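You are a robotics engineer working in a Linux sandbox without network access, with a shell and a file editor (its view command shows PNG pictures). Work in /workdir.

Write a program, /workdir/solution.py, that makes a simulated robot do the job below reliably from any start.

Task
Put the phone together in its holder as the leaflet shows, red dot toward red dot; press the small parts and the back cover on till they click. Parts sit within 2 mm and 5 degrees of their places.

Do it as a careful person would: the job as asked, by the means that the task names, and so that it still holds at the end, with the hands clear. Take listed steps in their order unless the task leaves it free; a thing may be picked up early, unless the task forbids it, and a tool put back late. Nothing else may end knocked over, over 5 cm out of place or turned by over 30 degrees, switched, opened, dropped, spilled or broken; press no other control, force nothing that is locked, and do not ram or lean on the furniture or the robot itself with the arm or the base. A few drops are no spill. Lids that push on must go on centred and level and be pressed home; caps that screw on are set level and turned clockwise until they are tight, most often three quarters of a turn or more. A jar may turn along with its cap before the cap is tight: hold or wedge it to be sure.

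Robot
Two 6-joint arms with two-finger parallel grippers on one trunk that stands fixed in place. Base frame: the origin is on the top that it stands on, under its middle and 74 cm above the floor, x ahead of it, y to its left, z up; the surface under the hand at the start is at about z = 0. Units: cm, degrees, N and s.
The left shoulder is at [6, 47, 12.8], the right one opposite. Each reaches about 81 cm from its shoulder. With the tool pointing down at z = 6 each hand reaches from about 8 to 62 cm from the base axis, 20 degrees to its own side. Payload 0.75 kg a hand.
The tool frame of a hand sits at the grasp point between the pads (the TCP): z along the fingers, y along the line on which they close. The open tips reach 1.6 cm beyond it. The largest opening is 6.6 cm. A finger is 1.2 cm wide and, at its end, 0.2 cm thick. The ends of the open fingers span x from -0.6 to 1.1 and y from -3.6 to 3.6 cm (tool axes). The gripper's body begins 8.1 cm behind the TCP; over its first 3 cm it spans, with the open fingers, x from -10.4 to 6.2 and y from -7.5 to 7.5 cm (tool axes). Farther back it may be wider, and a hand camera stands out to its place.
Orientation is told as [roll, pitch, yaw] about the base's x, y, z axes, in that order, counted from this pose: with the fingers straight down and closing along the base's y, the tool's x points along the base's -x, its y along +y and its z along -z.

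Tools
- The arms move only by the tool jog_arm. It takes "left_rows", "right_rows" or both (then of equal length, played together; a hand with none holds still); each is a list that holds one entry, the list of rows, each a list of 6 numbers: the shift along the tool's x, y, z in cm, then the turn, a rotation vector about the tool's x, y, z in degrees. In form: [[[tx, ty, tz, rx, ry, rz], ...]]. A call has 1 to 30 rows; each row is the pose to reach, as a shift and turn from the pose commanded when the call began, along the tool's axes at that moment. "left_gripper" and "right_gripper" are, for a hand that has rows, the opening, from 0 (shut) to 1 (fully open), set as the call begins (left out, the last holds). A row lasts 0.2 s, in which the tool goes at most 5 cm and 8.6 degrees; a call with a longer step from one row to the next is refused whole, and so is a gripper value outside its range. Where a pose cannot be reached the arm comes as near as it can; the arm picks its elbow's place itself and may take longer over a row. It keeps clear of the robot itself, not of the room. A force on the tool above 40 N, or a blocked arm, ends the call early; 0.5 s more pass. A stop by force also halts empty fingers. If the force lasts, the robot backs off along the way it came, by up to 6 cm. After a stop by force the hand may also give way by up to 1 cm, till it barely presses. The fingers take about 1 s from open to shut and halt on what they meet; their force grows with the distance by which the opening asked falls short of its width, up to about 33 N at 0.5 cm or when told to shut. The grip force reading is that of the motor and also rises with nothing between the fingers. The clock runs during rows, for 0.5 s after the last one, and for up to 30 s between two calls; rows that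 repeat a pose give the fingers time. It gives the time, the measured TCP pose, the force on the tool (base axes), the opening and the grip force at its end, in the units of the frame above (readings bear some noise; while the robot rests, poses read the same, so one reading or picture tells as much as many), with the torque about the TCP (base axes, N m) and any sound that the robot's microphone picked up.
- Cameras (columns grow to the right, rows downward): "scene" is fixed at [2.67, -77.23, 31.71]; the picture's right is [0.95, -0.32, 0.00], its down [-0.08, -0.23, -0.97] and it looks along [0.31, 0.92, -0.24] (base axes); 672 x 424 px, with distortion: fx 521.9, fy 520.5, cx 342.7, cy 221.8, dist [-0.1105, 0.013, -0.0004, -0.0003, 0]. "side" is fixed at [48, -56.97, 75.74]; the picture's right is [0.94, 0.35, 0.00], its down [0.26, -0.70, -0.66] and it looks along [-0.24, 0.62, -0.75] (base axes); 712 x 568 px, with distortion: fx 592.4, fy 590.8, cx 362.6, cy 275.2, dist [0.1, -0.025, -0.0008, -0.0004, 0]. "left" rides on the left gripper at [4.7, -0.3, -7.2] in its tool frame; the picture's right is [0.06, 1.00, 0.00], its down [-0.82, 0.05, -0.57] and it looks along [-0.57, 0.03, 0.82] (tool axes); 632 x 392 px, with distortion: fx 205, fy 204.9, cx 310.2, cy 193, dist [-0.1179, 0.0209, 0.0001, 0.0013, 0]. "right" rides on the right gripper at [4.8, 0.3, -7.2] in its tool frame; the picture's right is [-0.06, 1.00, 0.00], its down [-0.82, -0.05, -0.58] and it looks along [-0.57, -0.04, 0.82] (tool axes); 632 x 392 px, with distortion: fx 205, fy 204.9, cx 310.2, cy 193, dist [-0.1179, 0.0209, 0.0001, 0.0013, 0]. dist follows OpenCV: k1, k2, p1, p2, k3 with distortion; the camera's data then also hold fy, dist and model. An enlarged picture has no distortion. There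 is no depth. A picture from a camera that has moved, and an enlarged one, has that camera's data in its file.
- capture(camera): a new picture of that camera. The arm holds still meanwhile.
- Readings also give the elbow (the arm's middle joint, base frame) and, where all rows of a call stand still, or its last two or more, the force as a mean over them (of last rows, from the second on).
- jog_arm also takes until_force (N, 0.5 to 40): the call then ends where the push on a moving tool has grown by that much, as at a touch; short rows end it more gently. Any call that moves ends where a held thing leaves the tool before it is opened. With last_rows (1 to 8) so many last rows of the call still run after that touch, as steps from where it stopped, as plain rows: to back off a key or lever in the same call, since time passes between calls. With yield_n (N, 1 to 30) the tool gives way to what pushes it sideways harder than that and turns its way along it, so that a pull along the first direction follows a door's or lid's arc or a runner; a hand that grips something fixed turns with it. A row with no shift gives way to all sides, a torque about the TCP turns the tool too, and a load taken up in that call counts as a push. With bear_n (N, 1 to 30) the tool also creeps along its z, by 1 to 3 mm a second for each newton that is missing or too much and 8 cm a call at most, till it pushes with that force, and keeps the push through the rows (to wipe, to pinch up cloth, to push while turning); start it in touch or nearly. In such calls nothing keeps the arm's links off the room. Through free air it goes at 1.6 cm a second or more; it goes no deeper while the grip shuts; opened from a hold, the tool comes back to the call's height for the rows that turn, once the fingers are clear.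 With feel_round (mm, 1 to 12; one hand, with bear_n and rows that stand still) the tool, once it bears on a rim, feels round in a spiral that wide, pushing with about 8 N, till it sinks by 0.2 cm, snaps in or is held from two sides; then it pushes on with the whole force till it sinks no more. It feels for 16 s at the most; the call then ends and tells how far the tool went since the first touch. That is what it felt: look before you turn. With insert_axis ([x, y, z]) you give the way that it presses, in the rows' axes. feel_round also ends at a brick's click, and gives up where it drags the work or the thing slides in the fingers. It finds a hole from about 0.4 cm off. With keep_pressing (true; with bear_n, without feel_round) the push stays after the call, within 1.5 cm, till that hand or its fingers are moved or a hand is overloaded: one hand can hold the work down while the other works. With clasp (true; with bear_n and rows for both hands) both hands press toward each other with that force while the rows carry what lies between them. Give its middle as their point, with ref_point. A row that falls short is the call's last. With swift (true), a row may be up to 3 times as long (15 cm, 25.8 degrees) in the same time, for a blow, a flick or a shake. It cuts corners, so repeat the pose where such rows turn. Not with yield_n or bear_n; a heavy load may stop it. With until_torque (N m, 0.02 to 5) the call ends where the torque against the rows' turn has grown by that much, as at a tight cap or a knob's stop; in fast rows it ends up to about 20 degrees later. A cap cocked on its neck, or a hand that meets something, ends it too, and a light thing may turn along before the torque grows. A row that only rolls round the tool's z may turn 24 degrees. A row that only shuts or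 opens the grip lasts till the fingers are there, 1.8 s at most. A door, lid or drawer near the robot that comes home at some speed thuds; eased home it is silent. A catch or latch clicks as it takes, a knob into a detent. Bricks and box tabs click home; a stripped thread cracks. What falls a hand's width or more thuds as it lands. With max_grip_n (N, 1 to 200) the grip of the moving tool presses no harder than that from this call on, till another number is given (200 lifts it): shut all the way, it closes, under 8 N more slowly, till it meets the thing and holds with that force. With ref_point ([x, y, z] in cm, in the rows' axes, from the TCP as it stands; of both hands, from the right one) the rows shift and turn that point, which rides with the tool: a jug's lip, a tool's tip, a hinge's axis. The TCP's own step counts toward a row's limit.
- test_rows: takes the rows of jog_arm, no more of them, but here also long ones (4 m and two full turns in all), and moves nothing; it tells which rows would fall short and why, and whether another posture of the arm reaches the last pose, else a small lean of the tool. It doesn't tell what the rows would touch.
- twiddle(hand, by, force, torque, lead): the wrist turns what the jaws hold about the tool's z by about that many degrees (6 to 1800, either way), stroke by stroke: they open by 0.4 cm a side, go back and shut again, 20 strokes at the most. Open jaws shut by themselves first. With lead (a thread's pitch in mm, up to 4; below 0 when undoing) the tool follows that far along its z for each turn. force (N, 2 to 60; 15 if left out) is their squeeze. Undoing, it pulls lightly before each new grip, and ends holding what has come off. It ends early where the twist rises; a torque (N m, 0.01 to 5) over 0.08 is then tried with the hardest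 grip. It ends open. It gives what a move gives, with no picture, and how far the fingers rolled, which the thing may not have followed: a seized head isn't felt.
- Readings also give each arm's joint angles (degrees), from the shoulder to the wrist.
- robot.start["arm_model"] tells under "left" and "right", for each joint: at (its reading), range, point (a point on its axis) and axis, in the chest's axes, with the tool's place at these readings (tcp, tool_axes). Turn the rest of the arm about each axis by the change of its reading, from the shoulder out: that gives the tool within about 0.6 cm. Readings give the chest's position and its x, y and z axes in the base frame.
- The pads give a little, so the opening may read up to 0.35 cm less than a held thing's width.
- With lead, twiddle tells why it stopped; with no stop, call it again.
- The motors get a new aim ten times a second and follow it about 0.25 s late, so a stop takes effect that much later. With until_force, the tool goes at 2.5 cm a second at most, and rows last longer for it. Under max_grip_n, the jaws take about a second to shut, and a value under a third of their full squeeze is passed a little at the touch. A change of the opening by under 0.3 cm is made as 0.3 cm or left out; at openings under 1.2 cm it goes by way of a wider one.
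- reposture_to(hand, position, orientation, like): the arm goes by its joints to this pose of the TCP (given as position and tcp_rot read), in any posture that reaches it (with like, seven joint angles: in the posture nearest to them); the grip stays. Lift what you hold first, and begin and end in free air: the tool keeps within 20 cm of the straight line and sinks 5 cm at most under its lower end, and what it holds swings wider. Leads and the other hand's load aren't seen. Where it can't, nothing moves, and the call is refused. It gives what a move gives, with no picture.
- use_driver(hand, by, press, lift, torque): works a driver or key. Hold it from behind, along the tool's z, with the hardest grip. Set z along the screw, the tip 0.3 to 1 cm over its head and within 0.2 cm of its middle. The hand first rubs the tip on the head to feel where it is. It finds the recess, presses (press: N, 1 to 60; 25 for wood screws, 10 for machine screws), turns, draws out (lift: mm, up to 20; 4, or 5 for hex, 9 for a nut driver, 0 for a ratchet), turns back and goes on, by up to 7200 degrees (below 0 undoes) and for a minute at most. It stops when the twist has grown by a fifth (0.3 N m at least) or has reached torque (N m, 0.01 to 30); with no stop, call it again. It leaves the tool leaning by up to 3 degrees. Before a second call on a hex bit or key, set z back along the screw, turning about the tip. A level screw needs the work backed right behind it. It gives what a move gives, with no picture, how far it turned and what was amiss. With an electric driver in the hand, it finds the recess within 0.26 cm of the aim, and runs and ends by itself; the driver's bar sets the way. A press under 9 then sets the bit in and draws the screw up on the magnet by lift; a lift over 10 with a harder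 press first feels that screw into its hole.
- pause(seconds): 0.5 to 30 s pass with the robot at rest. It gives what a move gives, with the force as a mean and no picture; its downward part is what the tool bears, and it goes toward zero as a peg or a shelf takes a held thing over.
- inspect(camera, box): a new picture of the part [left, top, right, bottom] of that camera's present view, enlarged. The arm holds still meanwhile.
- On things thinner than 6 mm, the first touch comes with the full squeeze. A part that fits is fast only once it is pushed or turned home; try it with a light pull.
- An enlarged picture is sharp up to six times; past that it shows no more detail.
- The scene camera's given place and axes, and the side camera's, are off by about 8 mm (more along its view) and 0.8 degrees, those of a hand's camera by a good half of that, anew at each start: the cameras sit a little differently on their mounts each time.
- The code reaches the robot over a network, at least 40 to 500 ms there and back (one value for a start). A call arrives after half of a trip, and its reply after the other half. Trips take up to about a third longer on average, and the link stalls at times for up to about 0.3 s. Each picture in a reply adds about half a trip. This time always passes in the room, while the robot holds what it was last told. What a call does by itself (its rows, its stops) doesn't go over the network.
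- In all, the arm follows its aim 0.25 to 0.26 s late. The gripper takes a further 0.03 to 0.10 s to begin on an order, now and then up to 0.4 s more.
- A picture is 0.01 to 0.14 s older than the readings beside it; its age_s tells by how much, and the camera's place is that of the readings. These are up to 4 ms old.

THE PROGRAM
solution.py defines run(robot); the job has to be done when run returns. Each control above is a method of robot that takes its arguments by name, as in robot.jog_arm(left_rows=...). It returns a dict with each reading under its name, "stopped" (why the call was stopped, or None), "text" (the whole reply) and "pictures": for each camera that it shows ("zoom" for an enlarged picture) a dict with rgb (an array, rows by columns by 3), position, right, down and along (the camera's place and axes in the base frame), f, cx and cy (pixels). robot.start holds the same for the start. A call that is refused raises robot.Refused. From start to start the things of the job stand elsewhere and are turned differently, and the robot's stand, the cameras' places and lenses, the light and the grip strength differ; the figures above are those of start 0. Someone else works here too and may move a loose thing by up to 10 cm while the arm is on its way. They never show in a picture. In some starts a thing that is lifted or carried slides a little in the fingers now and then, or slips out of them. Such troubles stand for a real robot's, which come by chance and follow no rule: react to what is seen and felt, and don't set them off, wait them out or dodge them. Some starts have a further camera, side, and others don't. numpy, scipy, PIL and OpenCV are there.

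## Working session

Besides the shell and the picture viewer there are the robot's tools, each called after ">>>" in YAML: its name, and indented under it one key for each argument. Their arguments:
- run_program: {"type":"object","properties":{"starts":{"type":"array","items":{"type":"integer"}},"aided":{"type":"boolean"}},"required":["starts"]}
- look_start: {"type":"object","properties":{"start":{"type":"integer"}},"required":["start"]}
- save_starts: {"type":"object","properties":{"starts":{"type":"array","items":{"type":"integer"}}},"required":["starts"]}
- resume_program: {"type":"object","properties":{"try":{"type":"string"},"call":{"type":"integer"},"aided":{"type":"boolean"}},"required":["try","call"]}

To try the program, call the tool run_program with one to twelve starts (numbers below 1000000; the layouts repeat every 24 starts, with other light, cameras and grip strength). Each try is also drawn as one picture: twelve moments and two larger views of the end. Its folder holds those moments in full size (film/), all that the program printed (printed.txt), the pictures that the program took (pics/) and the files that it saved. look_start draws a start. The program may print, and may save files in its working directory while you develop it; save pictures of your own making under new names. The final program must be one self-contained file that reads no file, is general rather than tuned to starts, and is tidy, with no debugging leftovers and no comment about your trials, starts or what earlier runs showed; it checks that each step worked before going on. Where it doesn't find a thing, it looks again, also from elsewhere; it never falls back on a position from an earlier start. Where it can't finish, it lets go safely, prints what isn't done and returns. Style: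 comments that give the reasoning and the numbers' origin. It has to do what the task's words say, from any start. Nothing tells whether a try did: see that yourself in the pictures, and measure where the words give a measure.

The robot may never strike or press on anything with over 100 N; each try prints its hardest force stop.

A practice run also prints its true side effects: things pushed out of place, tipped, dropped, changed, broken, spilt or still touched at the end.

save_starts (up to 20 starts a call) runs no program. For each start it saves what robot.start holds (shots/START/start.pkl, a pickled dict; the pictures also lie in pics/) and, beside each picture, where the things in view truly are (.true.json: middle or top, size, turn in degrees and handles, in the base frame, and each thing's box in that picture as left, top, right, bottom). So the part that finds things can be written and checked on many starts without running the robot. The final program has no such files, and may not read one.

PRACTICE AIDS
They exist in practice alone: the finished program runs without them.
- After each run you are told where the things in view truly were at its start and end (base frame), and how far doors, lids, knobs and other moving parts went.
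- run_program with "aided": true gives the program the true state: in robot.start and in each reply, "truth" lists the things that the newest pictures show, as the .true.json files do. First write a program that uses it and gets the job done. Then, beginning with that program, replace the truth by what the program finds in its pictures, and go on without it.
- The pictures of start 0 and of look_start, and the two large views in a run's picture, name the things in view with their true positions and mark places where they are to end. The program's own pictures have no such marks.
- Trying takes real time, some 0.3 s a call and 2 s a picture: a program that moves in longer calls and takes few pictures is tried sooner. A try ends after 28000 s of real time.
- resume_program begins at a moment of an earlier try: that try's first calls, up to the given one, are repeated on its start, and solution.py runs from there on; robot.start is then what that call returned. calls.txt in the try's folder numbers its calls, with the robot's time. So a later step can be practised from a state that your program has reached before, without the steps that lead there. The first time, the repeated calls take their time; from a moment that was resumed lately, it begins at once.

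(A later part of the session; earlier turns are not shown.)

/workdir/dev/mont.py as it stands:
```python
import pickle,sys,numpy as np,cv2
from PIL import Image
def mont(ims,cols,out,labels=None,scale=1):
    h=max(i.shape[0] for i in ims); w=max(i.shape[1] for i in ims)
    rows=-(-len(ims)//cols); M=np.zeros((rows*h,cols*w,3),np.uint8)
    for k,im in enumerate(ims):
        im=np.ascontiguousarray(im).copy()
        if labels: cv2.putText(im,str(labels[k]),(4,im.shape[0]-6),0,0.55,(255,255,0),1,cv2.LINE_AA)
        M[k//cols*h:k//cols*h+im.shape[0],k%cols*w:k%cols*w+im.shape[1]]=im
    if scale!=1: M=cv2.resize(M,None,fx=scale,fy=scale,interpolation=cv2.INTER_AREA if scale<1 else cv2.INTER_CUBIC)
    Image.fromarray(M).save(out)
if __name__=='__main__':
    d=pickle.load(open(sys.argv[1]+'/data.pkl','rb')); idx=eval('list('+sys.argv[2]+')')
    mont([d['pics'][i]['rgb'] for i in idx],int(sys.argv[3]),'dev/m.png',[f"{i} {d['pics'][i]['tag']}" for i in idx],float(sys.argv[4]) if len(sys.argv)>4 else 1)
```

View /workdir/runs/098_start0/film.png

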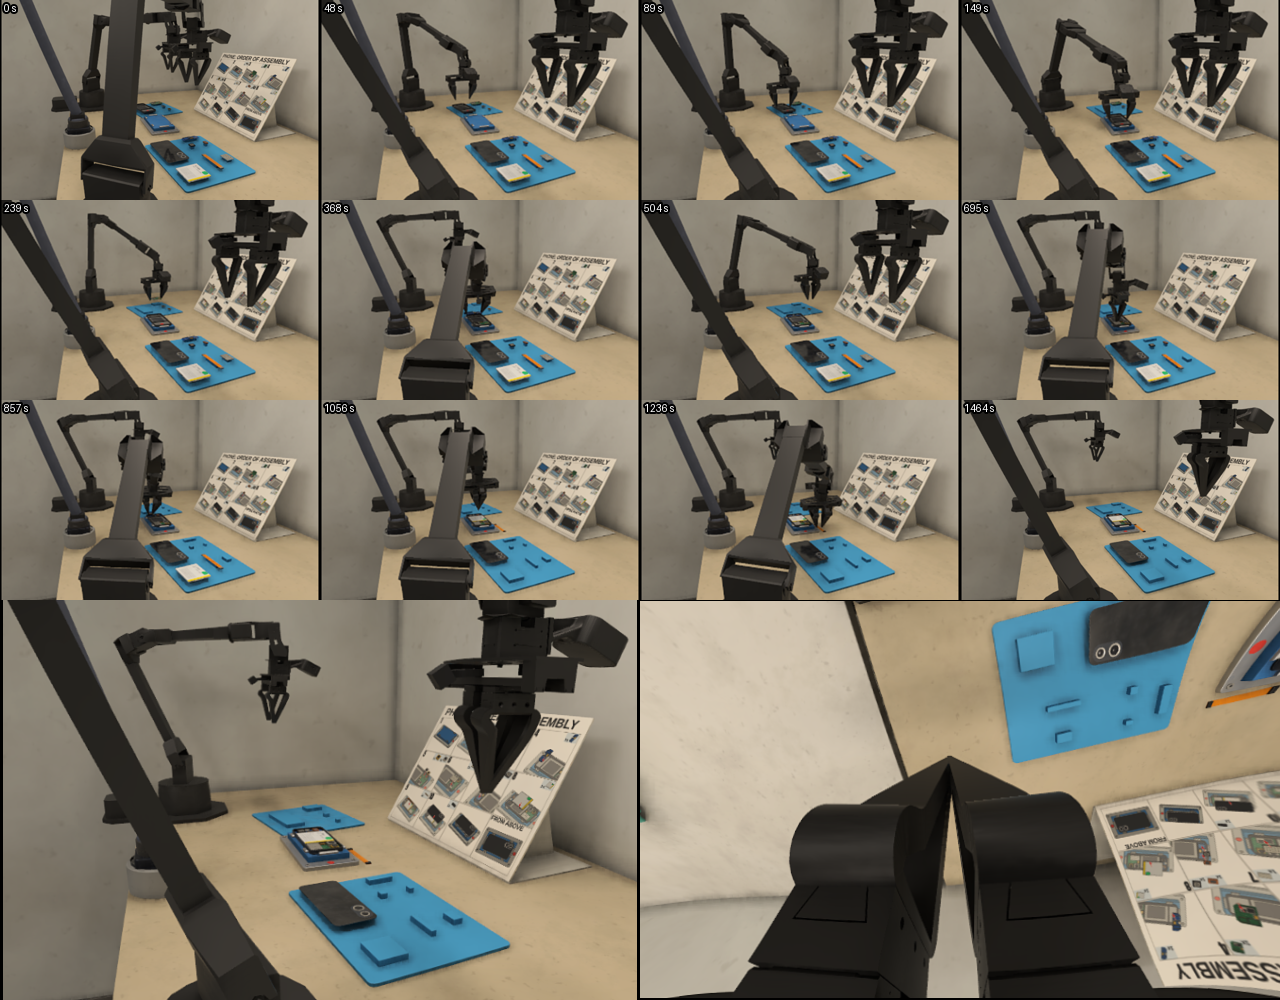

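```bash
cd /workdir/runs; for s in 0 2 3 10; do echo "=== $s"; grep -E "in hand|PRINT|REPLY" 098_start$s/log.txt | cut -c1-210 | sed 's/measure //; s/the commanded pose is now the measured one//' | awk '{ if ($0 ~ /in hand/) { key=$3; if (key!=last) n=0; last=key; n++; if (n<=3) print } else print }' | head -90; done
```

```text
=== 0
[70 113s]   frame in hand 12 share 0.99 off [ 0.   -0.    0.   -0.01 -0.55 -0.01] local [ 0.06  0.   -0.  ]
[75 120s]   frame in hand 13 share 0.99 off [ 0.   -0.   -0.    0.02 -0.53 -0.  ] local [ 0.07  0.   -0.  ]
[78 123s]   frame in hand 14 share 0.99 off [ 0.   -0.   -0.    0.02 -0.54 -0.01] local [ 0.07  0.   -0.  ]
[119 214s] !! PRINT frame 119
[141 239s]   main board in hand 27 share 0.74 off [-0.    0.    0.   -0.03  0.1  -0.01] local [-0.02 -0.01 -0.77]
[147 247s]   main board in hand 29 share 0.83 off [-0.01 -0.    0.01  0.05  0.03  0.07] local [-0.01 -0.01 -0.77]
[150 251s]   main board in hand 30 share 0.82 off [-0.01 -0.    0.01  0.06  0.04  0.06] local [-0.01 -0.01 -0.77]
[192 302s] !! PRINT main board 192
[216 334s]   charging board in hand 45 share 0.71 off [ 0.05 -0.    0.   -0.08  1.74 -0.2 ] local [-0.36  0.   -0.48]
[222 341s]   charging board in hand 47 share 0.74 off [ 0.06  0.    0.   -0.05  1.69 -0.18] local [-0.37 -0.   -0.47]
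[225 344s]   charging board in hand 48 share 0.89 off [ 0.02  0.    0.    0.06 -0.07 -0.13] local [-0.35 -0.   -0.46]
[275 402s] !! PRINT charging board 275
[299 432s]   large camera in hand 63 share 1.00 off [-0.01  0.    0.01  0.1  -0.03  0.08] local [ 0.01 -0.07 -0.39]
[305 439s]   large camera in hand 65 share 1.00 off [-0.    0.    0.01  0.08 -0.04  0.06] local [ 0.01 -0.07 -0.38]
[308 443s]   large camera in hand 66 share 1.00 off [-0.   -0.    0.    0.03 -0.04  0.04] local [ 0.   -0.07 -0.38]
[343 492s]    REPLY jog_arm None ['heard: snap']
[348 499s] !! PRINT large camera 348
[371 525s]   small camera in hand 81 share 1.00 off [ 0.01  0.   -0.   -0.    0.37  0.01] local [ 0.01 -0.   -0.46]
[377 532s]   small camera in hand 83 share 1.00 off [ 0.01  0.   -0.    0.01  0.39 -0.03] local [ 0.01 -0.   -0.46]
[380 536s]   small camera in hand 84 share 1.00 off [-0.    0.   -0.    0.    0.53 -0.01] local [ 0.02  0.   -0.45]
[417 618s]    REPLY jog_arm None ['heard: snap']
[422 624s] !! PRINT small camera 422
[446 653s]   shield in hand 99 share 1.00 off [-0.    0.01 -0.01 -0.26 -0.25 -0.09] local [-0.   -0.   -0.61]
[452 661s]   shield in hand 101 share 1.00 off [ 0.    0.01 -0.01 -0.19 -0.33 -0.13] local [-0.01 -0.   -0.61]
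[455 664s]   shield in hand 102 share 1.00 off [ 0.    0.01 -0.01 -0.17 -0.44 -0.12] local [-0.01 -0.   -0.62]
[485 717s]    REPLY jog_arm None ['heard: snap']
[490 724s] !! PRINT shield 490
[512 750s]   vibration motor in hand 117 share 1.00 off [-0.01 -0.    0.    0.02  0.16  0.02] local [-0.29 -0.   -0.12]
[518 757s]   vibration motor in hand 119 share 0.90 off [ 0.08 -0.01 -0.01  0.01 -0.15  0.01] local [-0.38  0.   -0.11]
[518 757s]   vibration motor in hand 120 share 0.92 off [ 0.01  0.   -0.06  0.33  0.19 -0.  ] local [-0.3  -0.   -0.06]
[553 810s]    REPLY jog_arm None ['heard: snap']
[558 817s] !! PRINT vibration motor 558
[580 842s]   loudspeaker in hand 136 share 1.00 off [-0.01 -0.    0.    0.14 -0.24  0.17] local [-0.41  0.   -0.17]
[586 849s]   loudspeaker in hand 138 share 0.97 off [ 0.01 -0.   -0.    0.12 -0.22  0.13] local [-0.42 -0.   -0.17]
[589 853s]   loudspeaker in hand 139 share 0.86 off [ 0.02 -0.   -0.    0.09 -0.28  0.05] local [-0.44 -0.   -0.17]
[655 953s]    REPLY jog_arm None ['heard: snap']
[665 966s] !! PRINT loudspeaker 665
[686 991s]   battery in hand 155 share 1.00 off [-0.   -0.   -0.    0.01  0.01 -0.  ] local [-0.32 -0.01 -0.32]
[692 999s]   battery in hand 157 share 0.99 off [ 0.01  0.   -0.01 -0.02 -0.06  0.01] local [-0.33 -0.01 -0.31]
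[695 1002s]   battery in hand 158 share 0.98 off [ 0.01  0.   -0.01 -0.05 -0.02  0.02] local [-0.33 -0.01 -0.31]
[715 1022s] !! PRINT battery 715
[740 1050s]   connector strip in hand 171 share 0.97 off [-0.01 -0.   -0.   -0.09  0.15  0.03] local [-0.35 -0.   -0.6 ]
[742 1056s]    REPLY jog_arm stopped in row 13 (right hand): the held thing left the tool;  ['stopped in row 13 (right hand): the held thing left the tool; the commande
[742 1056s] !! PRINT Trying again, since the right arm was stopped: stopped in row 13 (right hand): the held thing left the tool; .
[748 1062s]   connector strip in hand 172 share 0.75 off [  0.03   0.55  -2.33 -31.6   -3.5    0.01] local [28.8   7.97 -2.13]
[748 1062s]   connector strip in hand 173 share 0.75 off [-0.03 -0.55 -2.33 31.6   3.5   0.01] local [28.8   7.97 -2.13]
[756 1076s]    REPLY reposture_to stopped (right hand): the arm was blocked (hand on something outside);  ['stopped (right hand): the arm was blocked (hand on something
[756 1076s] !! PRINT Trying again, since the right arm was stopped: stopped (right hand): the arm was blocked (hand on something outside); .
[795 1144s]    REPLY jog_arm stopped in row 2 (right hand): the held thing left the tool;  ['stopped in row 2 (right hand): the held thing left the tool; the commanded 
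[795 1144s] !! PRINT Trying again, since the right arm was stopped: stopped in row 2 (right hand): the held thing left the tool; .
[829 1201s] !! PRINT Trying again, since the connector strip was not caught by the fingers.
[862 1262s] !! PRINT Trying again, since the connector strip was not caught by the fingers.
[901 1325s] !! PRINT Trying again, since the connector strip was not caught by the fingers.
[941 1388s] !! PRINT Trying again, since the connector strip was not caught by the fingers.
[984 1455s] !! PRINT Trying again, since the connector strip was not caught by the fingers.
[984 1455s] !! PRINT GAVE UP the connector strip could not be put in
=== 2
[62 79s]   frame in hand 12 share 0.99 off [ 0.  -0.  -0.  -0.  -0.2  0. ] local [ 0.05 -0.    0.04]
[64 84s]    REPLY jog_arm stopped in row 11 (left hand): the held thing left the tool;  ['stopped in row 11 (left hand): the held thing left the tool; the commanded pos
[64 84s] !! PRINT Trying again, since the left arm was stopped: stopped in row 11 (left hand): the held thing left the tool; .
[69 88s] !! PRINT Trying again, since the frame slipped out of the fingers.
[75 95s]   frame in hand 13 share 0.97 off [ 0.04  0.18  1.03 -2.69  1.65 -1.68] local [28.76  5.5   2.43]
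[75 95s]   frame in hand 14 share 0.54 off [ 0.03 -0.18  0.98  0.55 -0.76 -1.87] local [28.75  5.57  2.38]
[170 265s] !! PRINT frame 170
[192 286s]   main board in hand 35 share 0.70 off [-0.    0.    0.   -0.05  0.06 -0.01] local [-0.01 -0.01 -0.69]
[198 292s]   main board in hand 37 share 0.67 off [-0.02 -0.    0.01 -0.08  0.09  0.01] local [ 0.   -0.01 -0.7 ]
[201 295s]   main board in hand 38 share 0.68 off [-0.01 -0.    0.01 -0.06  0.1   0.01] local [ 0.   -0.01 -0.7 ]
[215 313s] !! PRINT main board 215
[238 339s]   charging board in hand 51 share 0.90 off [-0.01 -0.   -0.   -0.28 -0.44  0.25] local [-0.37  0.01 -0.68]
[244 345s]   charging board in hand 53 share 0.85 off [-0.    0.   -0.24 -0.14 -0.94  0.5 ] local [-0.37  0.   -0.44]
[244 345s]   charging board in hand 54 share 0.85 off [-0.    0.   -0.24 -0.13 -0.94  0.51] local [-0.37  0.   -0.44]
[262 363s] !! PRINT charging board 262
[285 388s]   large camera in hand 68 share 0.98 off [-0.01  0.    0.01  0.07 -0.01  0.03] local [ 0.01  0.01 -0.4 ]
[291 394s]   large camera in hand 70 share 0.97 off [ 0.   -0.04 -0.02 -0.09 -0.11  0.05] local [ 0.01  0.06 -0.37]
[294 396s]   large camera in hand 71 share 1.00 off [ 0.   -0.05 -0.02 -0.08 -0.04  0.  ] local [ 0.01  0.07 -0.37]
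[330 438s]    REPLY jog_arm None ['heard: snap']
[335 443s] !! PRINT large camera 335
[357 466s]   small camera in hand 86 share 0.96 off [ 0.01  0.   -0.    0.01  0.11 -0.06] local [ 0.04 -0.   -0.5 ]
[363 472s]   small camera in hand 88 share 0.92 off [-0.01  0.01 -0.    0.    0.21 -0.06] local [ 0.05 -0.01 -0.5 ]
[366 474s]   small camera in hand 89 share 0.98 off [-0.01  0.   -0.   -0.    0.27 -0.  ] local [ 0.06 -0.   -0.5 ]
[432 560s]    REPLY jog_arm None ['heard: snap']
[437 566s] !! PRINT small camera 437
[462 592s]   shield in hand 106 share 1.00 off [ 0.    0.01 -0.01 -0.23 -1.4  -0.41] local [-0.02 -0.13 -0.78]
[468 598s]   shield in hand 108 share 0.97 off [ 0.    0.01 -0.   -0.02 -1.07 -0.28] local [-0.01 -0.13 -0.79]
[471 602s]   shield in hand 109 share 0.99 off [ 0.    0.01 -0.01 -0.1  -1.14 -0.29] local [-0.01 -0.12 -0.79]
[528 672s]    REPLY jog_arm None ['heard: snap']
[533 678s] !! PRINT shield 533
[556 700s]   vibration motor in hand 128 share 1.00 off [-0.01 -0.    0.   -0.01 -0.05 -0.07] local [-0.16  0.01 -0.53]
[562 706s]   vibration motor in hand 130 share 0.87 off [ 0.12 -0.   -0.01 -0.   -0.59 -0.01] local [-0.29  0.   -0.51]
[562 706s]   vibration motor in hand 131 share 0.87 off [ 0.01 -0.   -0.12  0.06 -0.2  -0.02] local [-0.18  0.   -0.4 ]
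[594 754s]    REPLY jog_arm None ['heard: snap']
[599 760s] !! PRINT vibration motor 599
[622 782s]   loudspeaker in hand 147 share 0.94 off [-0.   -0.    0.   -0.01 -0.38 -0.14] local [-0.35  0.01 -0.31]
[628 788s]   loudspeaker in hand 149 share 0.89 off [ 0.   -0.    0.   -0.01 -0.39 -0.14] local [-0.36  0.01 -0.31]
[631 791s]   loudspeaker in hand 150 share 0.82 off [ 0.01  0.    0.   -0.01 -0.27 -0.08] local [-0.37  0.   -0.31]
[686 844s]    REPLY jog_arm None ['heard: snap']
[691 850s] !! PRINT loudspeaker 691
[718 875s]   battery in hand 165 share 1.00 off [-0.01 -0.   -0.    0.1   0.05 -0.01] local [ 0.02 -0.01 -0.51]
[724 882s]   battery in hand 167 share 1.00 off [ 0.    0.   -0.01  0.11 -0.07 -0.03] local [ 0.01 -0.01 -0.51]
[727 884s]   battery in hand 168 share 0.99 off [ 0.01 -0.   -0.    0.08  0.04 -0.02] local [ 0.01 -0.01 -0.51]
[763 918s] !! PRINT battery 763
[786 941s]   connector strip in hand 183 share 1.00 off [-0.   -0.   -0.    0.08  0.06 -0.01] local [-0.13 -0.   -0.56]
[792 947s]   connector strip in hand 185 share 0.97 off [ 0.01 -0.   -0.    0.07  0.03 -0.08] local [-0.14 -0.01 -0.55]
[795 950s]   connector strip in hand 186 share 0.92 off [ 0.   -0.   -0.01  0.04  0.   -0.01] local [-0.14 -0.   -0.55]
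[936 1198s]    REPLY jog_arm None ['heard: snap']
[948 1214s] !! PRINT connector strip 948
[989 1267s]   back cover in hand 211 share 0.95 off [ 0.    0.   -0.   -0.01  0.5  -0.01] local [-0.12  0.   -0.68]
[994 1273s]   back cover in hand 212 share 1.00 off [ 0.    0.   -0.   -0.08  0.51 -0.03] local [-0.12 -0.   -0.68]
[997 1276s]   back cover in hand 213 share 1.00 off [ 0.    0.   -0.   -0.05  0.53 -0.03] local [-0.12  0.   -0.68]
[1047 1356s]    REPLY jog_arm None ['heard: snap']
[1052 1361s] !! PRINT back cover 1052
=== 3
[76 103s]   frame in hand 12 share 0.99 off [ 0.   -0.    0.   -0.04 -0.56 -0.  ] local [ 0.03 -0.    0.1 ]
[78 106s]    REPLY jog_arm stopped in row 4 (left hand): the held thing left the tool;  ['stopped in row 4 (left hand): the held thing left the tool; the commanded pose
[78 106s] !! PRINT Trying again, since the left arm was stopped: stopped in row 4 (left hand): the held thing left the tool; .
[83 112s] !! PRINT Trying again, since the frame slipped out of the fingers.
[89 119s]   frame in hand 13 share 0.25 off [  0.21  -0.08   1.9   -3.24 -11.9    0.55] local [27.76 -2.33  4.6 ]
[89 119s]   frame in hand 14 share 0.26 off [-0.21  0.08  1.89  3.2  11.81  0.55] local [27.76 -2.33  4.59]
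[118 139s] !! PRINT Trying again, since the frame was not found.
[152 171s] !! PRINT Trying again, since the frame was not found.
[186 203s] !! PRINT Trying again, since the frame was not found.
[220 234s] !! PRINT Trying again, since the frame was not found.
[254 266s] !! PRINT Trying again, since the frame was not found.
[288 297s] !! PRINT Trying again, since the frame was not found.
[288 297s] !! PRINT GAVE UP the frame could not be put in
=== 10
[68 94s]   frame in hand 12 share 0.99 off [ 0.01  0.    0.01 -0.01 -0.56  0.02] local [-0.03 -0.    0.03]
[73 100s]   frame in hand 13 share 0.99 off [ 0.    0.    0.01  0.02 -0.57  0.  ] local [-0.02  0.    0.03]
[76 103s]   frame in hand 14 share 0.99 off [-0.    0.    0.    0.02 -0.56 -0.  ] local [-0.02  0.    0.04]
[124 193s] !! PRINT frame 124
[146 216s]   main board in hand 27 share 0.76 off [-0.    0.    0.01 -0.13 -0.09 -0.1 ] local [-0.01 -0.01 -0.77]
[152 224s]   main board in hand 29 share 0.79 off [-0.01  0.    0.01 -0.09 -0.26 -0.05] local [ 0.   -0.01 -0.77]
[155 227s]   main board in hand 30 share 0.80 off [-0.01 -0.    0.01 -0.07 -0.12 -0.04] local [ 0.01 -0.01 -0.77]
[176 251s] !! PRINT main board 176
[200 279s]   charging board in hand 43 share 0.88 off [-0.01 -0.   -0.01 -0.12 -0.17  0.18] local [-0.31 -0.   -0.61]
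[206 285s]   charging board in hand 45 share 0.92 off [-0.   -0.   -0.01 -0.09 -0.28  0.07] local [-0.32 -0.01 -0.62]
[209 288s]   charging board in hand 46 share 0.90 off [ 0.01 -0.    0.   -0.1   0.03  0.07] local [-0.33 -0.01 -0.62]
[300 380s] !! PRINT charging board 300
[322 404s]   large camera in hand 60 share 1.00 off [-0.01  0.01  0.   -0.04 -0.02  0.02] local [ 0.01 -0.06 -0.6 ]
[328 411s]   large camera in hand 62 share 1.00 off [-0.    0.    0.   -0.04 -0.02  0.01] local [ 0.01 -0.06 -0.6 ]
[331 415s]   large camera in hand 63 share 0.98 off [-0.    0.   -0.   -0.07 -0.05  0.02] local [ 0.   -0.05 -0.6 ]
[362 474s]    REPLY jog_arm None ['heard: snap']
[367 480s] !! PRINT large camera 367
[393 506s]   small camera in hand 78 share 0.98 off [ 0.01  0.   -0.   -0.02  0.47  0.03] local [-0.02 -0.01 -0.48]
[399 512s]   small camera in hand 80 share 0.96 off [ 0.    0.   -0.   -0.01  0.54  0.04] local [-0.01 -0.01 -0.48]
[402 515s]   small camera in hand 81 share 0.96 off [-0.01 -0.   -0.01 -0.01  0.63  0.01] local [ 0.   -0.01 -0.48]
[452 607s]    REPLY jog_arm None ['heard: snap']
[457 613s] !! PRINT small camera 457
[482 640s]   shield in hand 98 share 1.00 off [-0.    0.01 -0.01 -0.14  0.21  0.15] local [ 0.    0.09 -0.74]
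[488 646s]   shield in hand 100 share 1.00 off [-0.    0.01 -0.01 -0.21  0.24  0.09] local [ 0.    0.09 -0.74]
[491 650s]   shield in hand 101 share 1.00 off [ 0.    0.01 -0.   -0.04  0.05  0.14] local [-0.    0.09 -0.75]
[527 704s]    REPLY jog_arm None ['heard: snap']
[532 710s] !! PRINT shield 532
[555 734s]   vibration motor in hand 116 share 1.00 off [-0.01 -0.    0.    0.    0.08 -0.03] local [-0.15 -0.01 -0.43]
[561 741s]   vibration motor in hand 118 share 1.00 off [-0.   -0.    0.    0.    0.08 -0.01] local [-0.16 -0.01 -0.43]
[564 744s]   vibration motor in hand 119 share 1.00 off [ 0.01  0.   -0.   -0.   -0.16 -0.02] local [-0.17 -0.01 -0.43]
[587 771s]    REPLY jog_arm None ['heard: snap']
[592 777s] !! PRINT vibration motor 592
[614 799s]   loudspeaker in hand 134 share 0.99 off [-0.01 -0.    0.   -0.05  0.18 -0.1 ] local [-0.28 -0.01 -0.38]
[620 806s]   loudspeaker in hand 136 share 0.96 off [ 0.   -0.    0.   -0.04  0.08 -0.09] local [-0.29 -0.01 -0.38]
[623 808s]   loudspeaker in hand 137 share 0.85 off [ 0.01 -0.    0.   -0.03  0.01 -0.1 ] local [-0.3  -0.02 -0.38]
[692 910s]    REPLY jog_arm None ['heard: snap']
[697 917s] !! PRINT loudspeaker 697
[722 942s]   battery in hand 152 share 1.00 off [-0.   -0.    0.01  0.05 -0.01 -0.03] local [ 0.03 -0.01 -0.5 ]
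[728 949s]   battery in hand 154 share 0.96 off [ 0.   -0.   -0.    0.01 -0.07 -0.03] local [ 0.03 -0.01 -0.49]
[731 952s]   battery in hand 155 share 0.98 off [ 0.01  0.   -0.   -0.01  0.03  0.01] local [ 0.03 -0.01 -0.49]
[765 984s] !! PRINT battery 765
[787 1007s]   connector strip in hand 170 share 0.89 off [0.   0.   0.   0.   0.21 0.02] local [-0.   -0.05 -0.79]
[793 1014s]   connector strip in hand 172 share 0.93 off [ 0.01 -0.    0.06 10.71  0.85 -0.  ] local [-0.   -0.21 -0.82]
[796 1016s]   connector strip in hand 173 share 0.83 off [ 0.01  0.    0.   -0.01  0.13  0.07] local [-0.01 -0.05 -0.78]
[838 1065s]    REPLY reposture_to stopped (right hand): the held thing left the tool;  ['stopped (right hand): the held thing left the tool; the commanded pose is now t
[838 1065s] !! PRINT Trying again, since the right arm was stopped: stopped (right hand): the held thing left the tool; .
[880 1136s] !! PRINT Trying again, since the connector strip slipped out of the fingers.
[919 1195s] !! PRINT Trying again, since the right hand lost sight of the connector strip.
[965 1262s] !! PRINT Trying again, since the connector strip was not caught by the fingers.
[1010 1322s] !! PRINT Trying again, since the connector strip was not caught by the fingers.
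[1057 1387s] !! PRINT Trying again, since the connector strip was not caught by the fingers.
[1093 1445s] !! PRINT Trying again, since the connector strip was not caught by the fingers.
[1521 2217s] !! PRINT Trying again, since the connector strip does not go into its place.
[1521 2217s] !! PRINT GAVE UP the connector strip could not be put in
```

```bash
cd /workdir/runs; awk -F'[][ ]' '$2>=783 && $2<=1130' 098_start10/log.txt | cut -c1-330 | head -120
```

```text
[784 1004s]   look right right 169 share 0.88 shift [ 0.34 -0.01  0.12] turn [ 2.04  1.35 -2.16] z 0.62 | conn 0.86 [0 9 3]
[787 1007s]   measure connector strip in hand 170 share 0.89 off [0.   0.   0.   0.   0.21 0.02] local [-0.   -0.05 -0.79]
[787 1007s] == checkpoint 787 place connector strip cpu 11
[792 1014s]   locate right holder True 171 share 0.90 shift [-0.03 -0.11  0.51] turn [1.73 3.51 0.59]
[793 1014s]   measure connector strip in hand 172 share 0.93 off [ 0.01 -0.    0.06 10.71  0.85 -0.  ] local [-0.   -0.21 -0.82]
[796 1016s]   measure connector strip in hand 173 share 0.83 off [ 0.01  0.    0.   -0.01  0.13  0.07] local [-0.01 -0.05 -0.78]
[796 1016s]   look right holder 174 share 0.84 shift [-0.04 -0.03  0.6 ] turn [2.05 2.85 0.44] z 4.25 | fram 0.69 [ 1 -2 -1] | main 0.52 [ 0 -3  1] | char 0.00 [ 1 -1 -1]
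[801 1021s]   settle True 5 calls [0.1  0.15] {} z 3.27 miss [-0.03  0.02 -0.1 ] [ 0.1 -0.1  0.2] F [1.0, 6.1, 0.4]
[801 1021s]         trace i(9 -16 98) r(-26 2 -44) r(-12 3 -24) r(-11 -4 -15) r(-9 -7 -10) r(-3 2 -9)
[803 1022s]   measure connector strip in hand 175 share 0.95 off [ 0.01 -0.    0.07 10.52  0.85  0.01] local [-0.   -0.2  -0.82]
[803 1022s]   look right holder 176 share 0.88 shift [-0.09 -0.04  0.53] turn [2.08 2.81 0.33] z 3.12 | fram 0.87 [ 0 -2 -1] | main 0.64 [ 0 -3  1] | char 0.00 [ 0 -1  0]
[808 1027s]   settle True 5 calls [0.03 0.07 0.26] {'lane': 0.05} z 2.97 miss [-0.    0.    0.06] [-10.3  -0.7  -0.4] F [-1.1, -2.1, 0.3]
[808 1027s]         trace i(7 1 14) r(0 -3 15) r(0 1 8) r(0 0 8) r(1 5 7) r(0 0 6)
[810 1028s]   measure connector strip in hand 177 share 0.93 off [ 0.01  0.    0.05 10.82  0.96  0.06] local [-0.   -0.21 -0.81]
[810 1028s]   look right holder 178 share 0.87 shift [-0.07 -0.06  0.52] turn [2.08 2.8  0.33] z 3.03 | fram 0.85 [ 0 -2 -1] | main 0.66 [ 0 -2  1] | char 0.00 [0 0 0]
[836 1064s]   settle True 26 calls [0.03 0.07 0.26] {'lane': 0.05} z 2.97 miss [ 0.01 -0.01  0.03] [-9.9 -0.5 -0.8] F [-0.9, -2.6, 0.0]
[836 1064s]         trace i(2 5 5) r(-2 6 4) r(7 -3 3) r(9 6 2) r(2 -6 8) r(-1 -5 5) r(5 4 0) r(5 3 0) r(-8 12 3) r(-4 -5 5) r(3 14 10) r(-1 -16 -3) r(-7 -1 -4) r(-4 6 -1) r(-1 -4 20) p(4 3 16) r(0 3 16) p(1 0 11) p(2 -2 6) r(0 -9 1) r(3 1 4) r(4 3 3) r(-4 -5 11) r(-4 -6 11) r(-2 -1 11) p(0 -1 7) p(1 -1 3)
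[837 1064s]   measure connector strip in hand 179 share 0.81 off [ 0.01  0.02 -0.01 -0.03  0.29  0.03] local [-0.01 -0.07 -0.77]
[837 1064s]   look right holder 180 share 0.86 shift [-0.1  -0.06  0.52] turn [2.08 2.8  0.34] z 3.01 | fram 0.85 [ 0 -2 -1] | main 0.56 [ 0 -3  1] | char 0.00 [ 0 -1  0]
[838 1065s]    REPLY reposture_to stopped (right hand): the held thing left the tool; the commanded pose is now the measured one ['stopped (right hand): the held thing left the tool; the commanded pose is now the measured one']
[838 1065s] !! PRINT Trying again, since the right arm was stopped: stopped (right hand): the held thing left the tool; the commanded pose is now the measured one.
[840 1068s] == checkpoint 840 search connector strip cpu 12
[841 1070s]   grip (6.6,) {} 6.59 0.0
[845 1073s]   measure connector strip in hand 181 share 0.84 off [-0.01  0.15 -0.05  0.19 -0.3   1.03] local [26.18  4.95  2.65]
[845 1073s]   measure connector strip in hand 182 share 0.84 off [ 0.01 -0.15 -0.05 -0.19  0.3   1.03] local [26.18  4.95  2.65]
[845 1073s] == checkpoint 845 pick connector strip cpu 13
[849 1079s]   locate right connector strip True 183 share 0.91 shift [-0.31  0.18  0.44] turn [ 1.82  2.65 -0.15]
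[852 1081s]   look right connector strip 184 share 0.86 shift [-0.3   0.21  0.44] turn [ 1.78  2.62 -0.39] z 3.69
[854 1083s]   settle True 2 calls [0.1  0.15] {} z 3.17 miss [-0.03 -0.08  0.  ] [-0.1  0.3 -0.2] F [-1.9, -2.0, -1.5]
[854 1083s]         trace i(-15 -1 3) i(-6 -13 51) r(-2 -5 -17) r(-3 -7 0)
[856 1084s]   look right connector strip 185 share 0.85 shift [-0.31  0.21  0.44] turn [ 1.78  2.61 -0.46] z 3.21
[858 1086s]   settle True 2 calls [0.1  0.08] {} z 2.77 miss [-0.02  0.09 -0.03] [-0.1 -0.2  0. ] F [0.2, 2.1, 0.4]
[858 1086s]         trace i(-2 -7 43) r(-2 3 8) r(-2 9 -2)
[874 1124s]   settle False 16 calls [0.1  0.05] {'lane': 0.12} z 2.39 miss [0.04 0.   0.24] [0.2 0.  0.1] F [-1.9, -5.1, 3.1]
[874 1124s]         trace r(-2 8 35) p(0 11 31) p(2 12 27) r(3 4 23) p(3 1 22) r(3 0 22) p(4 0 22) r(4 1 22) p(2 -2 21) r(3 -2 21) p(2 -1 20) r(4 0 19) p(3 6 23) r(1 6 23) p(1 5 23) r(1 4 23) p(3 0 24)
[875 1130s]   grip (0,) {} 1.15 13.7
[877 1131s]   look right connector strip 186 share 0.49 shift [-0.49  0.24  0.44] turn [ 1.79  2.61 -0.54] z 2.61
[880 1136s] !! PRINT Trying again, since the connector strip slipped out of the fingers.
[882 1139s] == checkpoint 882 search connector strip cpu 13
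[883 1141s]   grip (6.6,) {} 6.59 0.1
[887 1144s]   measure connector strip in hand 187 share 0.93 off [-0.04  0.01 -0.05 -0.06 -0.14 -2.33] local [25.84  5.2   2.65]
[887 1144s]   measure connector strip in hand 188 share 0.93 off [ 0.04 -0.01 -0.05  0.06  0.14 -2.33] local [25.84  5.2   2.65]
[887 1144s] == checkpoint 887 pick connector strip cpu 14
[891 1149s]   locate right connector strip True 189 share 0.96 shift [-0.63  0.35  0.34] turn [ 1.8   2.7  -1.01]
[894 1151s]   look right connector strip 190 share 0.92 shift [-0.62  0.35  0.35] turn [ 1.85  2.73 -1.12] z 3.86
[895 1152s]   settle True 1 calls [0.1  0.15] {} z 3.17 miss [ 0.05 -0.01  0.08] [-0.1 -0.1 -0.1] F [1.0, 2.2, 1.6]
[895 1152s]         trace i(-9 -2 68) r(4 -1 7)
[897 1154s]   look right connector strip 191 share 0.91 shift [-0.68  0.34  0.33] turn [ 1.86  2.73 -1.18] z 3.11
[901 1157s]   settle True 4 calls [0.1  0.08] {} z 2.77 miss [-0.06 -0.05  0.04] [ 0.1  0.2 -0.2] F [-1.0, -1.8, -1.1]
[901 1157s]         trace i(0 -3 34) r(-3 -9 -12) r(-3 -5 -10) r(-3 -6 -20) r(-5 -5 4)
[916 1192s]   settle False 15 calls [0.1  0.05] {'lane': 0.12} z 2.39 miss [0.02 0.02 0.14] [0.1 0.3 0. ] F [-0.1, 0.0, 5.3]
[916 1192s]         trace r(-5 -5 42) p(0 -3 52) r(3 0 15) p(3 -1 14) r(2 -1 14) p(0 0 14) r(0 0 14) p(1 1 14) r(0 0 14) p(0 -2 15) r(1 0 14) p(2 1 14) r(1 1 14) p(1 -1 15) r(2 0 14) p(2 2 14)
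[917 1194s]   grip (0,) {} 0.86 19.1
[919 1195s] !! PRINT Trying again, since the right hand lost sight of the connector strip.
[921 1198s]   grip (1.6600000000000001,) {} 1.66 0.1
[922 1200s] == checkpoint 922 search connector strip cpu 14
[923 1202s]   grip (6.6,) {} 6.55 0.0
[927 1205s]   measure connector strip in hand 192 share 0.93 off [-0.1   0.1  -0.14 -0.06 -0.21  0.32] local [26.04  5.39  2.56]
[927 1205s]   measure connector strip in hand 193 share 0.93 off [ 0.1  -0.1  -0.14  0.06  0.21  0.32] local [26.04  5.39  2.56]
[927 1205s] == checkpoint 927 pick connector strip cpu 15
[931 1210s]   locate right connector strip True 194 share 0.90 shift [-0.87  0.46  0.21] turn [ 2.1   2.9  -1.53]
[934 1213s]   look right connector strip 195 share 0.90 shift [-0.86  0.46  0.19] turn [ 2.12  2.91 -1.8 ] z 3.88
[943 1220s]   settle True 9 calls [0.1  0.15] {} z 3.08 miss [-0.06 -0.07 -0.1 ] [0.2 0.2 0. ] F [-0.2, -1.0, -1.5]
[943 1220s]         trace i(-18 1 79) r(-1 5 28) r(-7 -12 -21) r(-2 -3 -22) r(-2 -3 -20) r(-8 -7 -18) r(-4 1 -16) r(-5 -6 -15) r(-3 -1 -15) r(-5 -6 -9)
[945 1221s]   look right connector strip 196 share 0.90 shift [-0.88  0.48  0.19] turn [ 2.12  2.91 -1.84] z 3.02
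[949 1225s]   settle True 4 calls [0.1  0.08] {} z 2.68 miss [-0.05  0.01  0.06] [ 0.1  0.  -0. ] F [-0.5, -1.3, -0.7]
[949 1225s]         trace i(-7 -4 34) r(4 2 15) r(4 4 10) r(-1 0 -9) r(-4 1 6)
[964 1260s]   settle False 15 calls [0.1  0.05] {'lane': 0.12} z 2.30 miss [ 0.01 -0.01  0.11] [ 0.2  0.4 -0. ] F [-0.3, -0.1, 3.1]
[964 1260s]         trace r(-4 1 44) p(-3 4 44) r(-1 -7 10) p(0 -8 9) r(-2 1 11) p(-1 1 10) r(-1 1 11) p(-1 1 11) r(-2 -1 11) p(-2 -3 12) r(-2 -3 12) p(-1 -1 11) r(-2 -6 12) p(-2 -7 12) r(0 -2 11) p(0 0 11)
[965 1262s]   grip (0,) {} 0.22 14.9
[965 1262s] !! PRINT Trying again, since the connector strip was not caught by the fingers.
[967 1265s] == checkpoint 967 search connector strip cpu 15
[968 1267s]   grip (6.6,) {} 6.59 0.1
[972 1270s]   measure connector strip in hand 197 share 0.82 off [-0.53 -0.07  1.4   5.54  5.46 -0.73] local [23.4   6.18  1.6 ]
[972 1270s]   measure connector strip in hand 198 share 0.82 off [ 0.53  0.07  1.4  -5.54 -5.46 -0.73] local [23.4   6.18  1.6 ]
[972 1270s] == checkpoint 972 pick connector strip cpu 16
[976 1275s]   locate right connector strip True 199 share 0.81 shift [-1.14  0.73 -0.23] turn [ 2.41  3.34 -1.82]
[979 1278s]   look right connector strip 200 share 0.72 shift [-1.17  0.73 -0.46] turn [ 2.41  3.38 -1.8 ] z 2.75
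[980 1279s]   settle True 1 calls [0.1  0.15] {} z 2.12 miss [-0.02  0.01  0.14] [-0.2 -0.3  0.2] F [-2.2, -7.8, -0.5]
[980 1279s]         trace i(-7 20 62) r(-2 0 14)
[982 1280s]   look right connector strip 201 share 0.72 shift [-1.16  0.77 -0.46] turn [ 2.41  3.39 -1.73] z 2.26
[996 1293s]   settle False 14 calls [0.1  0.08] {} z 1.72 miss [0.05 0.14 0.44] [-0.3 -0.5 -0. ] F [1.5, 6.1, 9.0]
[996 1293s]         trace i(2 9 53) r(5 9 46) r(5 9 45) r(6 10 46) r(5 11 45) r(6 12 44) r(6 13 45) r(6 12 45) r(5 11 44) r(6 12 43) r(5 11 45) r(5 13 44) r(5 14 44) r(5 15 46) r(5 14 44)
[1009 1320s]   settle False 13 calls [0.1  0.05] {'lane': 0.12} z 1.35 miss [0.   0.06 0.8 ] [-0.1  0.1 -0. ] F [0.5, 4.1, 6.5]
[1009 1320s]         trace r(8 18 81) r(7 15 81) r(5 8 84) p(3 6 81) p(3 6 81) r(3 6 81) p(2 6 81) r(2 6 80) p(1 6 80) r(1 4 80) p(1 4 80) r(1 4 79) p(0 6 79) r(0 5 80)
[1010 1322s]   grip (0,) {} 0.0 3.9
[1010 1322s] !! PRINT Trying again, since the connector strip was not caught by the fingers.
[1012 1326s] == checkpoint 1012 search connector strip cpu 16
[1013 1328s]   grip (6.6,) {} 6.59 0.2
[1017 1331s]   measure connector strip in hand 202 share 0.95 off [-0.9   0.16  1.52 -0.59 -3.69 -1.61] local [23.04  5.84  1.72]
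[1017 1331s]   measure connector strip in hand 203 share 0.95 off [ 0.9  -0.16  1.52  0.59  3.69 -1.61] local [23.04  5.84  1.72]
[1017 1331s] == checkpoint 1017 pick connector strip cpu 17
[1021 1336s]   locate right connector strip True 204 share 0.87 shift [-1.43  0.95 -0.46] turn [ 2.64  3.45 -2.24]
[1024 1339s]   look right connector strip 205 share 0.84 shift [-1.51  1.02 -0.51] turn [ 2.75  3.5  -2.53] z 3.10
[1026 1341s]   settle True 2 calls [0.1  0.15] {} z 2.25 miss [0.05 0.   0.1 ] [-0.1 -0.1 -0.4] F [0.6, 0.1, 0.9]
[1026 1341s]         trace i(-5 -8 85) r(4 6 33) r(4 0 10)
[1028 1342s]   look right connector strip 206 share 0.81 shift [-1.52  1.06 -0.52] turn [ 2.77  3.51 -2.52] z 2.31
[1043 1355s]   settle False 15 calls [0.1  0.08] {} z 1.85 miss [0.03 0.06 0.16] [-0.1 -0.2 -0. ] F [-1.2, -0.2, 5.1]
[1043 1355s]         trace i(2 0 46) r(0 3 23) r(4 0 16) r(3 0 14) r(4 2 13) r(3 3 13) r(4 4 13) r(3 5 13) r(3 5 13) r(0 5 12) r(1 5 12) r(0 5 12) r(0 6 11) r(-2 -3 17) r(3 4 16) r(2 5 15)
[1056 1385s]   settle False 13 calls [0.1  0.05] {'lane': 0.12} z 1.47 miss [-0.01  0.02  0.53] [-0.  0.  0.] F [-0.5, -1.3, 4.4]
[1056 1385s]         trace r(2 3 53) p(0 2 54) r(0 2 53) p(0 0 53) r(0 0 53) p(-2 -1 54) r(-1 -1 53) p(0 0 53) r(0 0 53) p(0 0 53) r(0 1 52) p(0 2 52) r(0 2 52) p(0 2 52)
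[1057 1387s]   grip (0,) {} 0.0 4.3
[1057 1387s] !! PRINT Trying again, since the connector strip was not caught by the fingers.
[1059 1390s] == checkpoint 1059 search connector strip cpu 17
[1060 1392s]   grip (6.6,) {} 6.59 0.1
[1064 1395s]   measure connector strip in hand 207 share 0.90 off [-0.17  0.13  0.26  0.06 -0.46 -1.12] local [22.63  6.11  1.66]
[1064 1395s]   measure connector strip in hand 208 share 0.90 off [ 0.17 -0.13  0.26 -0.06  0.46 -1.12] local [22.63  6.11  1.66]
[1064 1395s] == checkpoint 1064 pick connector strip cpu 18
[1068 1401s]   locate right connector strip True 209 share 0.89 shift [-1.84  1.36 -0.54] turn [ 2.29  3.41 -2.98]
[1071 1404s]   look right connector strip 210 share 0.88 shift [-1.84  1.38 -0.56] turn [ 2.19  3.37 -3.24] z 2.66
[1074 1406s]   settle True 3 calls [0.1  0.15] {} z 2.19 miss [ 0.01  0.08 -0.15] [ 0.  -0.2 -0. ] F [3.1, 7.6, -0.9]
[1074 1406s]         trace i(1 3 46) r(-7 -3 -39) r(-2 2 -18) r(0 7 -14)
[1076 1408s]   look right connector strip 211 share 0.88 shift [-1.85  1.4  -0.54] turn [ 2.18  3.37 -3.37] z 2.06
[1077 1408s]   settle True 1 calls [0.1  0.08] {} z 1.79 miss [-0.03 -0.03 -0.06] [ 0.1 -0.1 -0.1] F [-0.5, -2.8, 0.1]
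[1077 1408s]         trace i(-3 8 27) r(-3 -2 -5)
[1092 1443s]   settle False 15 calls [0.1  0.05] {'lane': 0.12} z 1.41 miss [-0.    0.01  0.24] [ 0.2  0.1 -0. ] F [-0.7, -1.7, 4.1]
[1092 1443s]         trace r(-3 -2 32) p(-4 -18 35) r(0 0 25) p(-1 0 24) r(-1 -1 24) p(0 -2 25) r(0 -1 24) p(1 2 24) r(0 3 24) p(0 2 24) r(0 -4 25) p(0 -4 25) r(0 -3 24) p(-1 -2 24) r(0 -1 24) p(0 1 24)
[1093 1445s]   grip (0,) {} 0.0 18.7
[1093 1445s] !! PRINT Trying again, since the connector strip was not caught by the fingers.
[1095 1449s] == checkpoint 1095 search connector strip cpu 18
```

```bash
cd /workdir/dev; cat ov.py; cat lib.py | head -60; sed -n 830,842p ../runs/098_start10/calls.txt | cut -c1-300
```

```text
import sys
from lib import *
from mont import mont
ims=[]
for i in eval('list(['+sys.argv[2]+'])'):
    v,T,d=load(sys.argv[1],abs(i)); ims.append(overlay(v,[T[n] for n in d['things']],[T[n] for n in d['others']],f"{i} c{d['calls']} {d['tag']}") if i>=0 else v.rgb.astype('u1'))
mont(ims,int(sys.argv[3]) if len(sys.argv)>3 else 2,'/workdir/dev/m.png',None,float(sys.argv[4]) if len(sys.argv)>4 else 1)
import glob,pickle,json,os
exec(''.join(open(f).read() for f in sorted(glob.glob('/workdir/dev/src/*.py'))))
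np.set_printoptions(legacy="1.25",precision=3,suppress=True,linewidth=200)
from PIL import Image
def R(n): return glob.glob(f'/workdir/runs/{n:03d}*' if isinstance(n,int) else '/workdir/runs/%03d*'%int(n) if '_' not in n else '/workdir/runs/%03d_start%s'%(int(n.split('_')[0]),n.split('_')[1]))[0]
def cp(n,c): return pickle.load(open(f'{R(n)}/cp_{c}.pkl','rb'))
def pic(f):
    j=json.load(open(f[:-4]+'.json')); j['rgb']=np.array(Image.open(f)); return j
def zooms(n): return sorted(glob.glob(R(n)+'/pics/*zoom.png'),key=lambda f:int(os.path.basename(f).split('_')[0]))
class Fixed:
    def __init__(s,T): s.pose=T
def shapes(): return dict(SHAPES,holder=HOLDER,**{s:board(*z) for s,z in BOARDS.items()})
def load(run,i,SH=None):
    d=pickle.load(open(f'{R(run)}/ov/{i:04d}.pkl','rb')); SH=SH or shapes()
    v=View(dict(rgb=cv2.imdecode(d['jpg'],1),f=d['f'],cx=d['centre'][0],cy=d['centre'][1]),d['pose']); v.masked=cv2.imdecode(d['mask'],0)
    T={n:Thing(n,SH[n]) for n in d['T']}
    for n,(b,h,l,p) in d['T'].items(): T[n].put(None if b is None else Fixed(d['arms'][b[1:]]) if b[0]=='@' else T[b],h,p); T[n].local=l
    return v,T,d
def overlay(v,things,others=(),tag='',r=12):
    im=np.clip(v.rgb,0,255).astype('u1').copy()
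    p,o,off,st,pull,pixel=v.match(things,others,.03)
    for q,f in zip(v.project(p),(abs(off)<2.5*np.hypot(pixel/3,.01))&(st>GRAIN)): cv2.circle(im,(int(q[0]*16),int(q[1]*16)),r,(0,255,0) if f else (255,0,255),-1,cv2.LINE_AA,4)
    cv2.putText(im,tag,(4,im.shape[0]-6),0,.5,(255,255,0),1,cv2.LINE_AA); return im
830 1053.3 s reposture_to
831 1054.1 s reposture_to
832 1055.0 s reposture_to
833 1055.8 s reposture_to
834 1056.6 s reposture_to
835 1060.2 s pause
836 1063.8 s pause
837 1063.9 s inspect
838 1065.0 s reposture_to
839 1066.6 s pause
840 1068.4 s jog_arm
841 1070.4 s jog_arm
842 1072.3 s jog_arm
```

```bash
cd /workdir/runs; awk -F'[][ ]' '$2>=1093' 098_start10/log.txt | grep -E "PRINT|OFFSETS|push|drag|REPLY|checkpoint|locate|grip \(0|False" | cut -c1-260 | head -120
```

```text
[1093 1445s]   grip (0,) {} 0.0 18.7
[1093 1445s] !! PRINT Trying again, since the connector strip was not caught by the fingers.
[1095 1449s] == checkpoint 1095 search connector strip cpu 18
[1100 1454s] == checkpoint 1100 pick connector strip cpu 19
[1104 1459s]   locate right connector strip True 214 share 0.88 shift [-2.17  1.65 -0.57] turn [ 1.72  3.2  -3.98]
[1131 1515s]   settle False 19 calls [0.1  0.05] {'lane': 0.12} z 1.33 miss [ 0.02 -0.03  0.25] [0.2 0.  0. ] F [0.8, 1.3, 8.0]
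[1132 1517s]   grip (0,) {} 0.9 18.2
[1137 1522s] == checkpoint 1137 place connector strip cpu 20
[1142 1526s]   locate right holder True 219 share 0.47 shift [-0.37 -0.1   0.31] turn [1.28 0.23 0.78]
[1160 1546s] == checkpoint 1160 seat connector strip cpu 20
[1162 1547s]   OFFSETS connector strip share 0.87 off [ 0.    0.03 -0.02 -0.07 -0.93 -0.17]
[1166 1552s]   locate right holder True 229 share 0.76 shift [ 0.69 -0.19  0.62] turn [ 1.87  1.52 -0.69]
[1170 1559s]   grip (0,) {} 0.0 10.9
[1183 1590s]   locate left holder True 231 share 0.26 shift [0.76 0.24 0.15] turn [-1.43  1.28  4.66]
[1187 1599s]   grip (0,) {} 0.0 19.2
[1214 1649s]      push False from [24.31  5.8   3.35] (-8 18 -21|2) (-9 19 -24|6) (-11 21 -25|10) (-11 21 -25|12) (-11 22 -28|16) (-11 20 -28|17) (-12 18 -28|18) (-11 18 -29|24) (-12 18 -29|24) (-13 18 -30|26) (-14 18 -30|32) (-5 16 -18|-1)
[1222 1663s]   locate right holder True 233 share 0.75 shift [-0.08 -0.07  0.49] turn [1.91 2.97 0.85]
[1225 1666s]   OFFSETS connector strip share 0.87 off [-0.02  0.04 -0.03 -0.21 -0.99 -0.12]
[1229 1671s]   locate right holder True 236 share 0.47 shift [ 0.76 -0.19  0.64] turn [ 1.84  1.61 -0.74]
[1233 1679s]   grip (0,) {} 0.0 15.4
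[1252 1718s]   locate left holder True 238 share 0.70 shift [0.77 0.17 0.19] turn [-1.5   1.27  4.61]
[1256 1726s]   grip (0,) {} 0.0 18.1
[1284 1783s]      push False from [24.37  5.75  3.34] (-2 10 -22|2) (-3 12 -24|4) (-4 13 -26|9) (-5 15 -27|9) (-6 16 -27|12) (-7 15 -28|16) (-8 15 -29|20) (-8 14 -29|24) (-9 14 -30|25) (-10 16 -29|25) (-10 18 -30|30) (-3 22 -20|-2)
[1292 1797s]   locate right holder True 240 share 0.52 shift [ 0.   -0.19  0.46] turn [2.32 3.44 0.73]
[1295 1800s]   OFFSETS connector strip share 0.89 off [-0.16  0.02 -0.19 -2.31  1.08  0.01]
[1296 1805s]   grip (0,) {} 0.0 17.4
[1311 1828s]      drag (array([-0.02, -0.16]), 3) from [24.36  4.55  2.82] (0 -7 -14|6) (0 -8 -15|8) (-1 -10 -12|7) (-3 -18 -14|7) (-4 -27 -12|8) (-5 -31 -12|1)
[1315 1833s]   OFFSETS connector strip share 0.83 off [-0.03 -0.05 -0.01 -0.07 -0.16 -0.12]
[1319 1837s]   locate right holder True 245 share 0.75 shift [ 0.74 -0.21  0.63] turn [ 1.84  1.65 -0.75]
[1323 1845s]   grip (0,) {} 0.0 19.1
[1340 1888s]   locate left holder True 247 share 0.72 shift [0.82 0.18 0.19] turn [-1.5   1.46  4.56]
[1344 1896s]   grip (0,) {} 0.0 25.4
[1371 1950s]      push False from [24.26  5.78  3.35] (-5 8 -23|3) (-7 7 -25|6) (-8 8 -26|8) (-8 10 -27|11) (-9 9 -28|15) (-8 10 -28|16) (-8 13 -29|17) (-9 14 -29|21) (-9 14 -30|23) (-10 14 -30|28) (-11 14 -31|31) (2 15 -21|-2)
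[1379 1964s]   locate right holder True 249 share 0.79 shift [-0.1  -0.11  0.47] turn [2.18 2.5  0.7 ]
[1382 1967s]   OFFSETS connector strip share 0.85 off [-0.03 -0.06 -0.02 -0.03 -1.15 -0.36]
[1386 1972s]   locate right holder True 252 share 0.75 shift [ 0.76 -0.2   0.65] turn [ 1.76  1.64 -0.7 ]
[1390 1979s]   grip (0,) {} 0.0 19.1
[1408 2023s]   locate left holder True 254 share 0.74 shift [0.83 0.18 0.17] turn [-1.38  1.4   4.59]
[1412 2031s]   grip (0,) {} 0.0 18.9
[1433 2063s]      push False from [24.2   5.84  3.36] (-7 9 -21|2) (-8 9 -22|6) (-8 10 -24|9) (-8 10 -25|13) (-8 9 -26|16) (-8 8 -26|18) (-7 9 -28|20) (-8 9 -28|22) (-8 10 -28|25) (-9 10 -29|27) (-9 10 -29|29) (-6 9 -20|-1)
[1441 2077s]   locate right holder True 256 share 0.78 shift [-0.12 -0.08  0.5 ] turn [2.11 2.48 0.68]
[1444 2080s]   OFFSETS connector strip share 0.89 off [-0.04 -0.06 -0.03 -0.1  -1.08 -0.04]
[1445 2084s]   grip (0,) {} 0.0 19.3
[1461 2109s]      drag (array([ 0.06, -0.04]), 3) from [24.27  4.36  2.96] (0 -11 -18|9) (0 -9 -17|8) (0 -9 -17|8) (0 -8 -17|8) (1 -8 -17|7) (1 -8 -18|8) (1 -16 -20|7) (1 -22 -19|6) (-1 -28 -16|0)
[1465 2114s]   OFFSETS connector strip share 0.81 off [ 0.05 -0.08 -0.01 -0.15 -0.28  0.17]
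[1469 2118s]   locate right holder True 261 share 0.76 shift [ 0.75 -0.21  0.67] turn [ 1.78  1.64 -0.79]
[1473 2126s]   grip (0,) {} 0.0 26.1
[1487 2160s]   locate left holder True 263 share 0.74 shift [0.79 0.17 0.17] turn [-1.56  1.43  4.61]
[1491 2169s]   grip (0,) {} 0.0 1.8
[1517 2208s]      push False from [24.23  5.68  3.35] (-7 13 -27|2) (-9 12 -29|6) (-9 12 -31|10) (-11 10 -32|13) (-12 10 -32|14) (-12 13 -30|17) (-11 14 -30|20) (-11 13 -30|24) (-13 12 -31|27) (-13 12 -31|30) (-13 11 -31|33) (0 7 -19|-1)
[1521 2217s] !! PRINT Trying again, since the connector strip does not go into its place.
[1521 2217s] !! PRINT GAVE UP the connector strip could not be put in
[1521 2217s] == checkpoint 1521 end cpu 32
```

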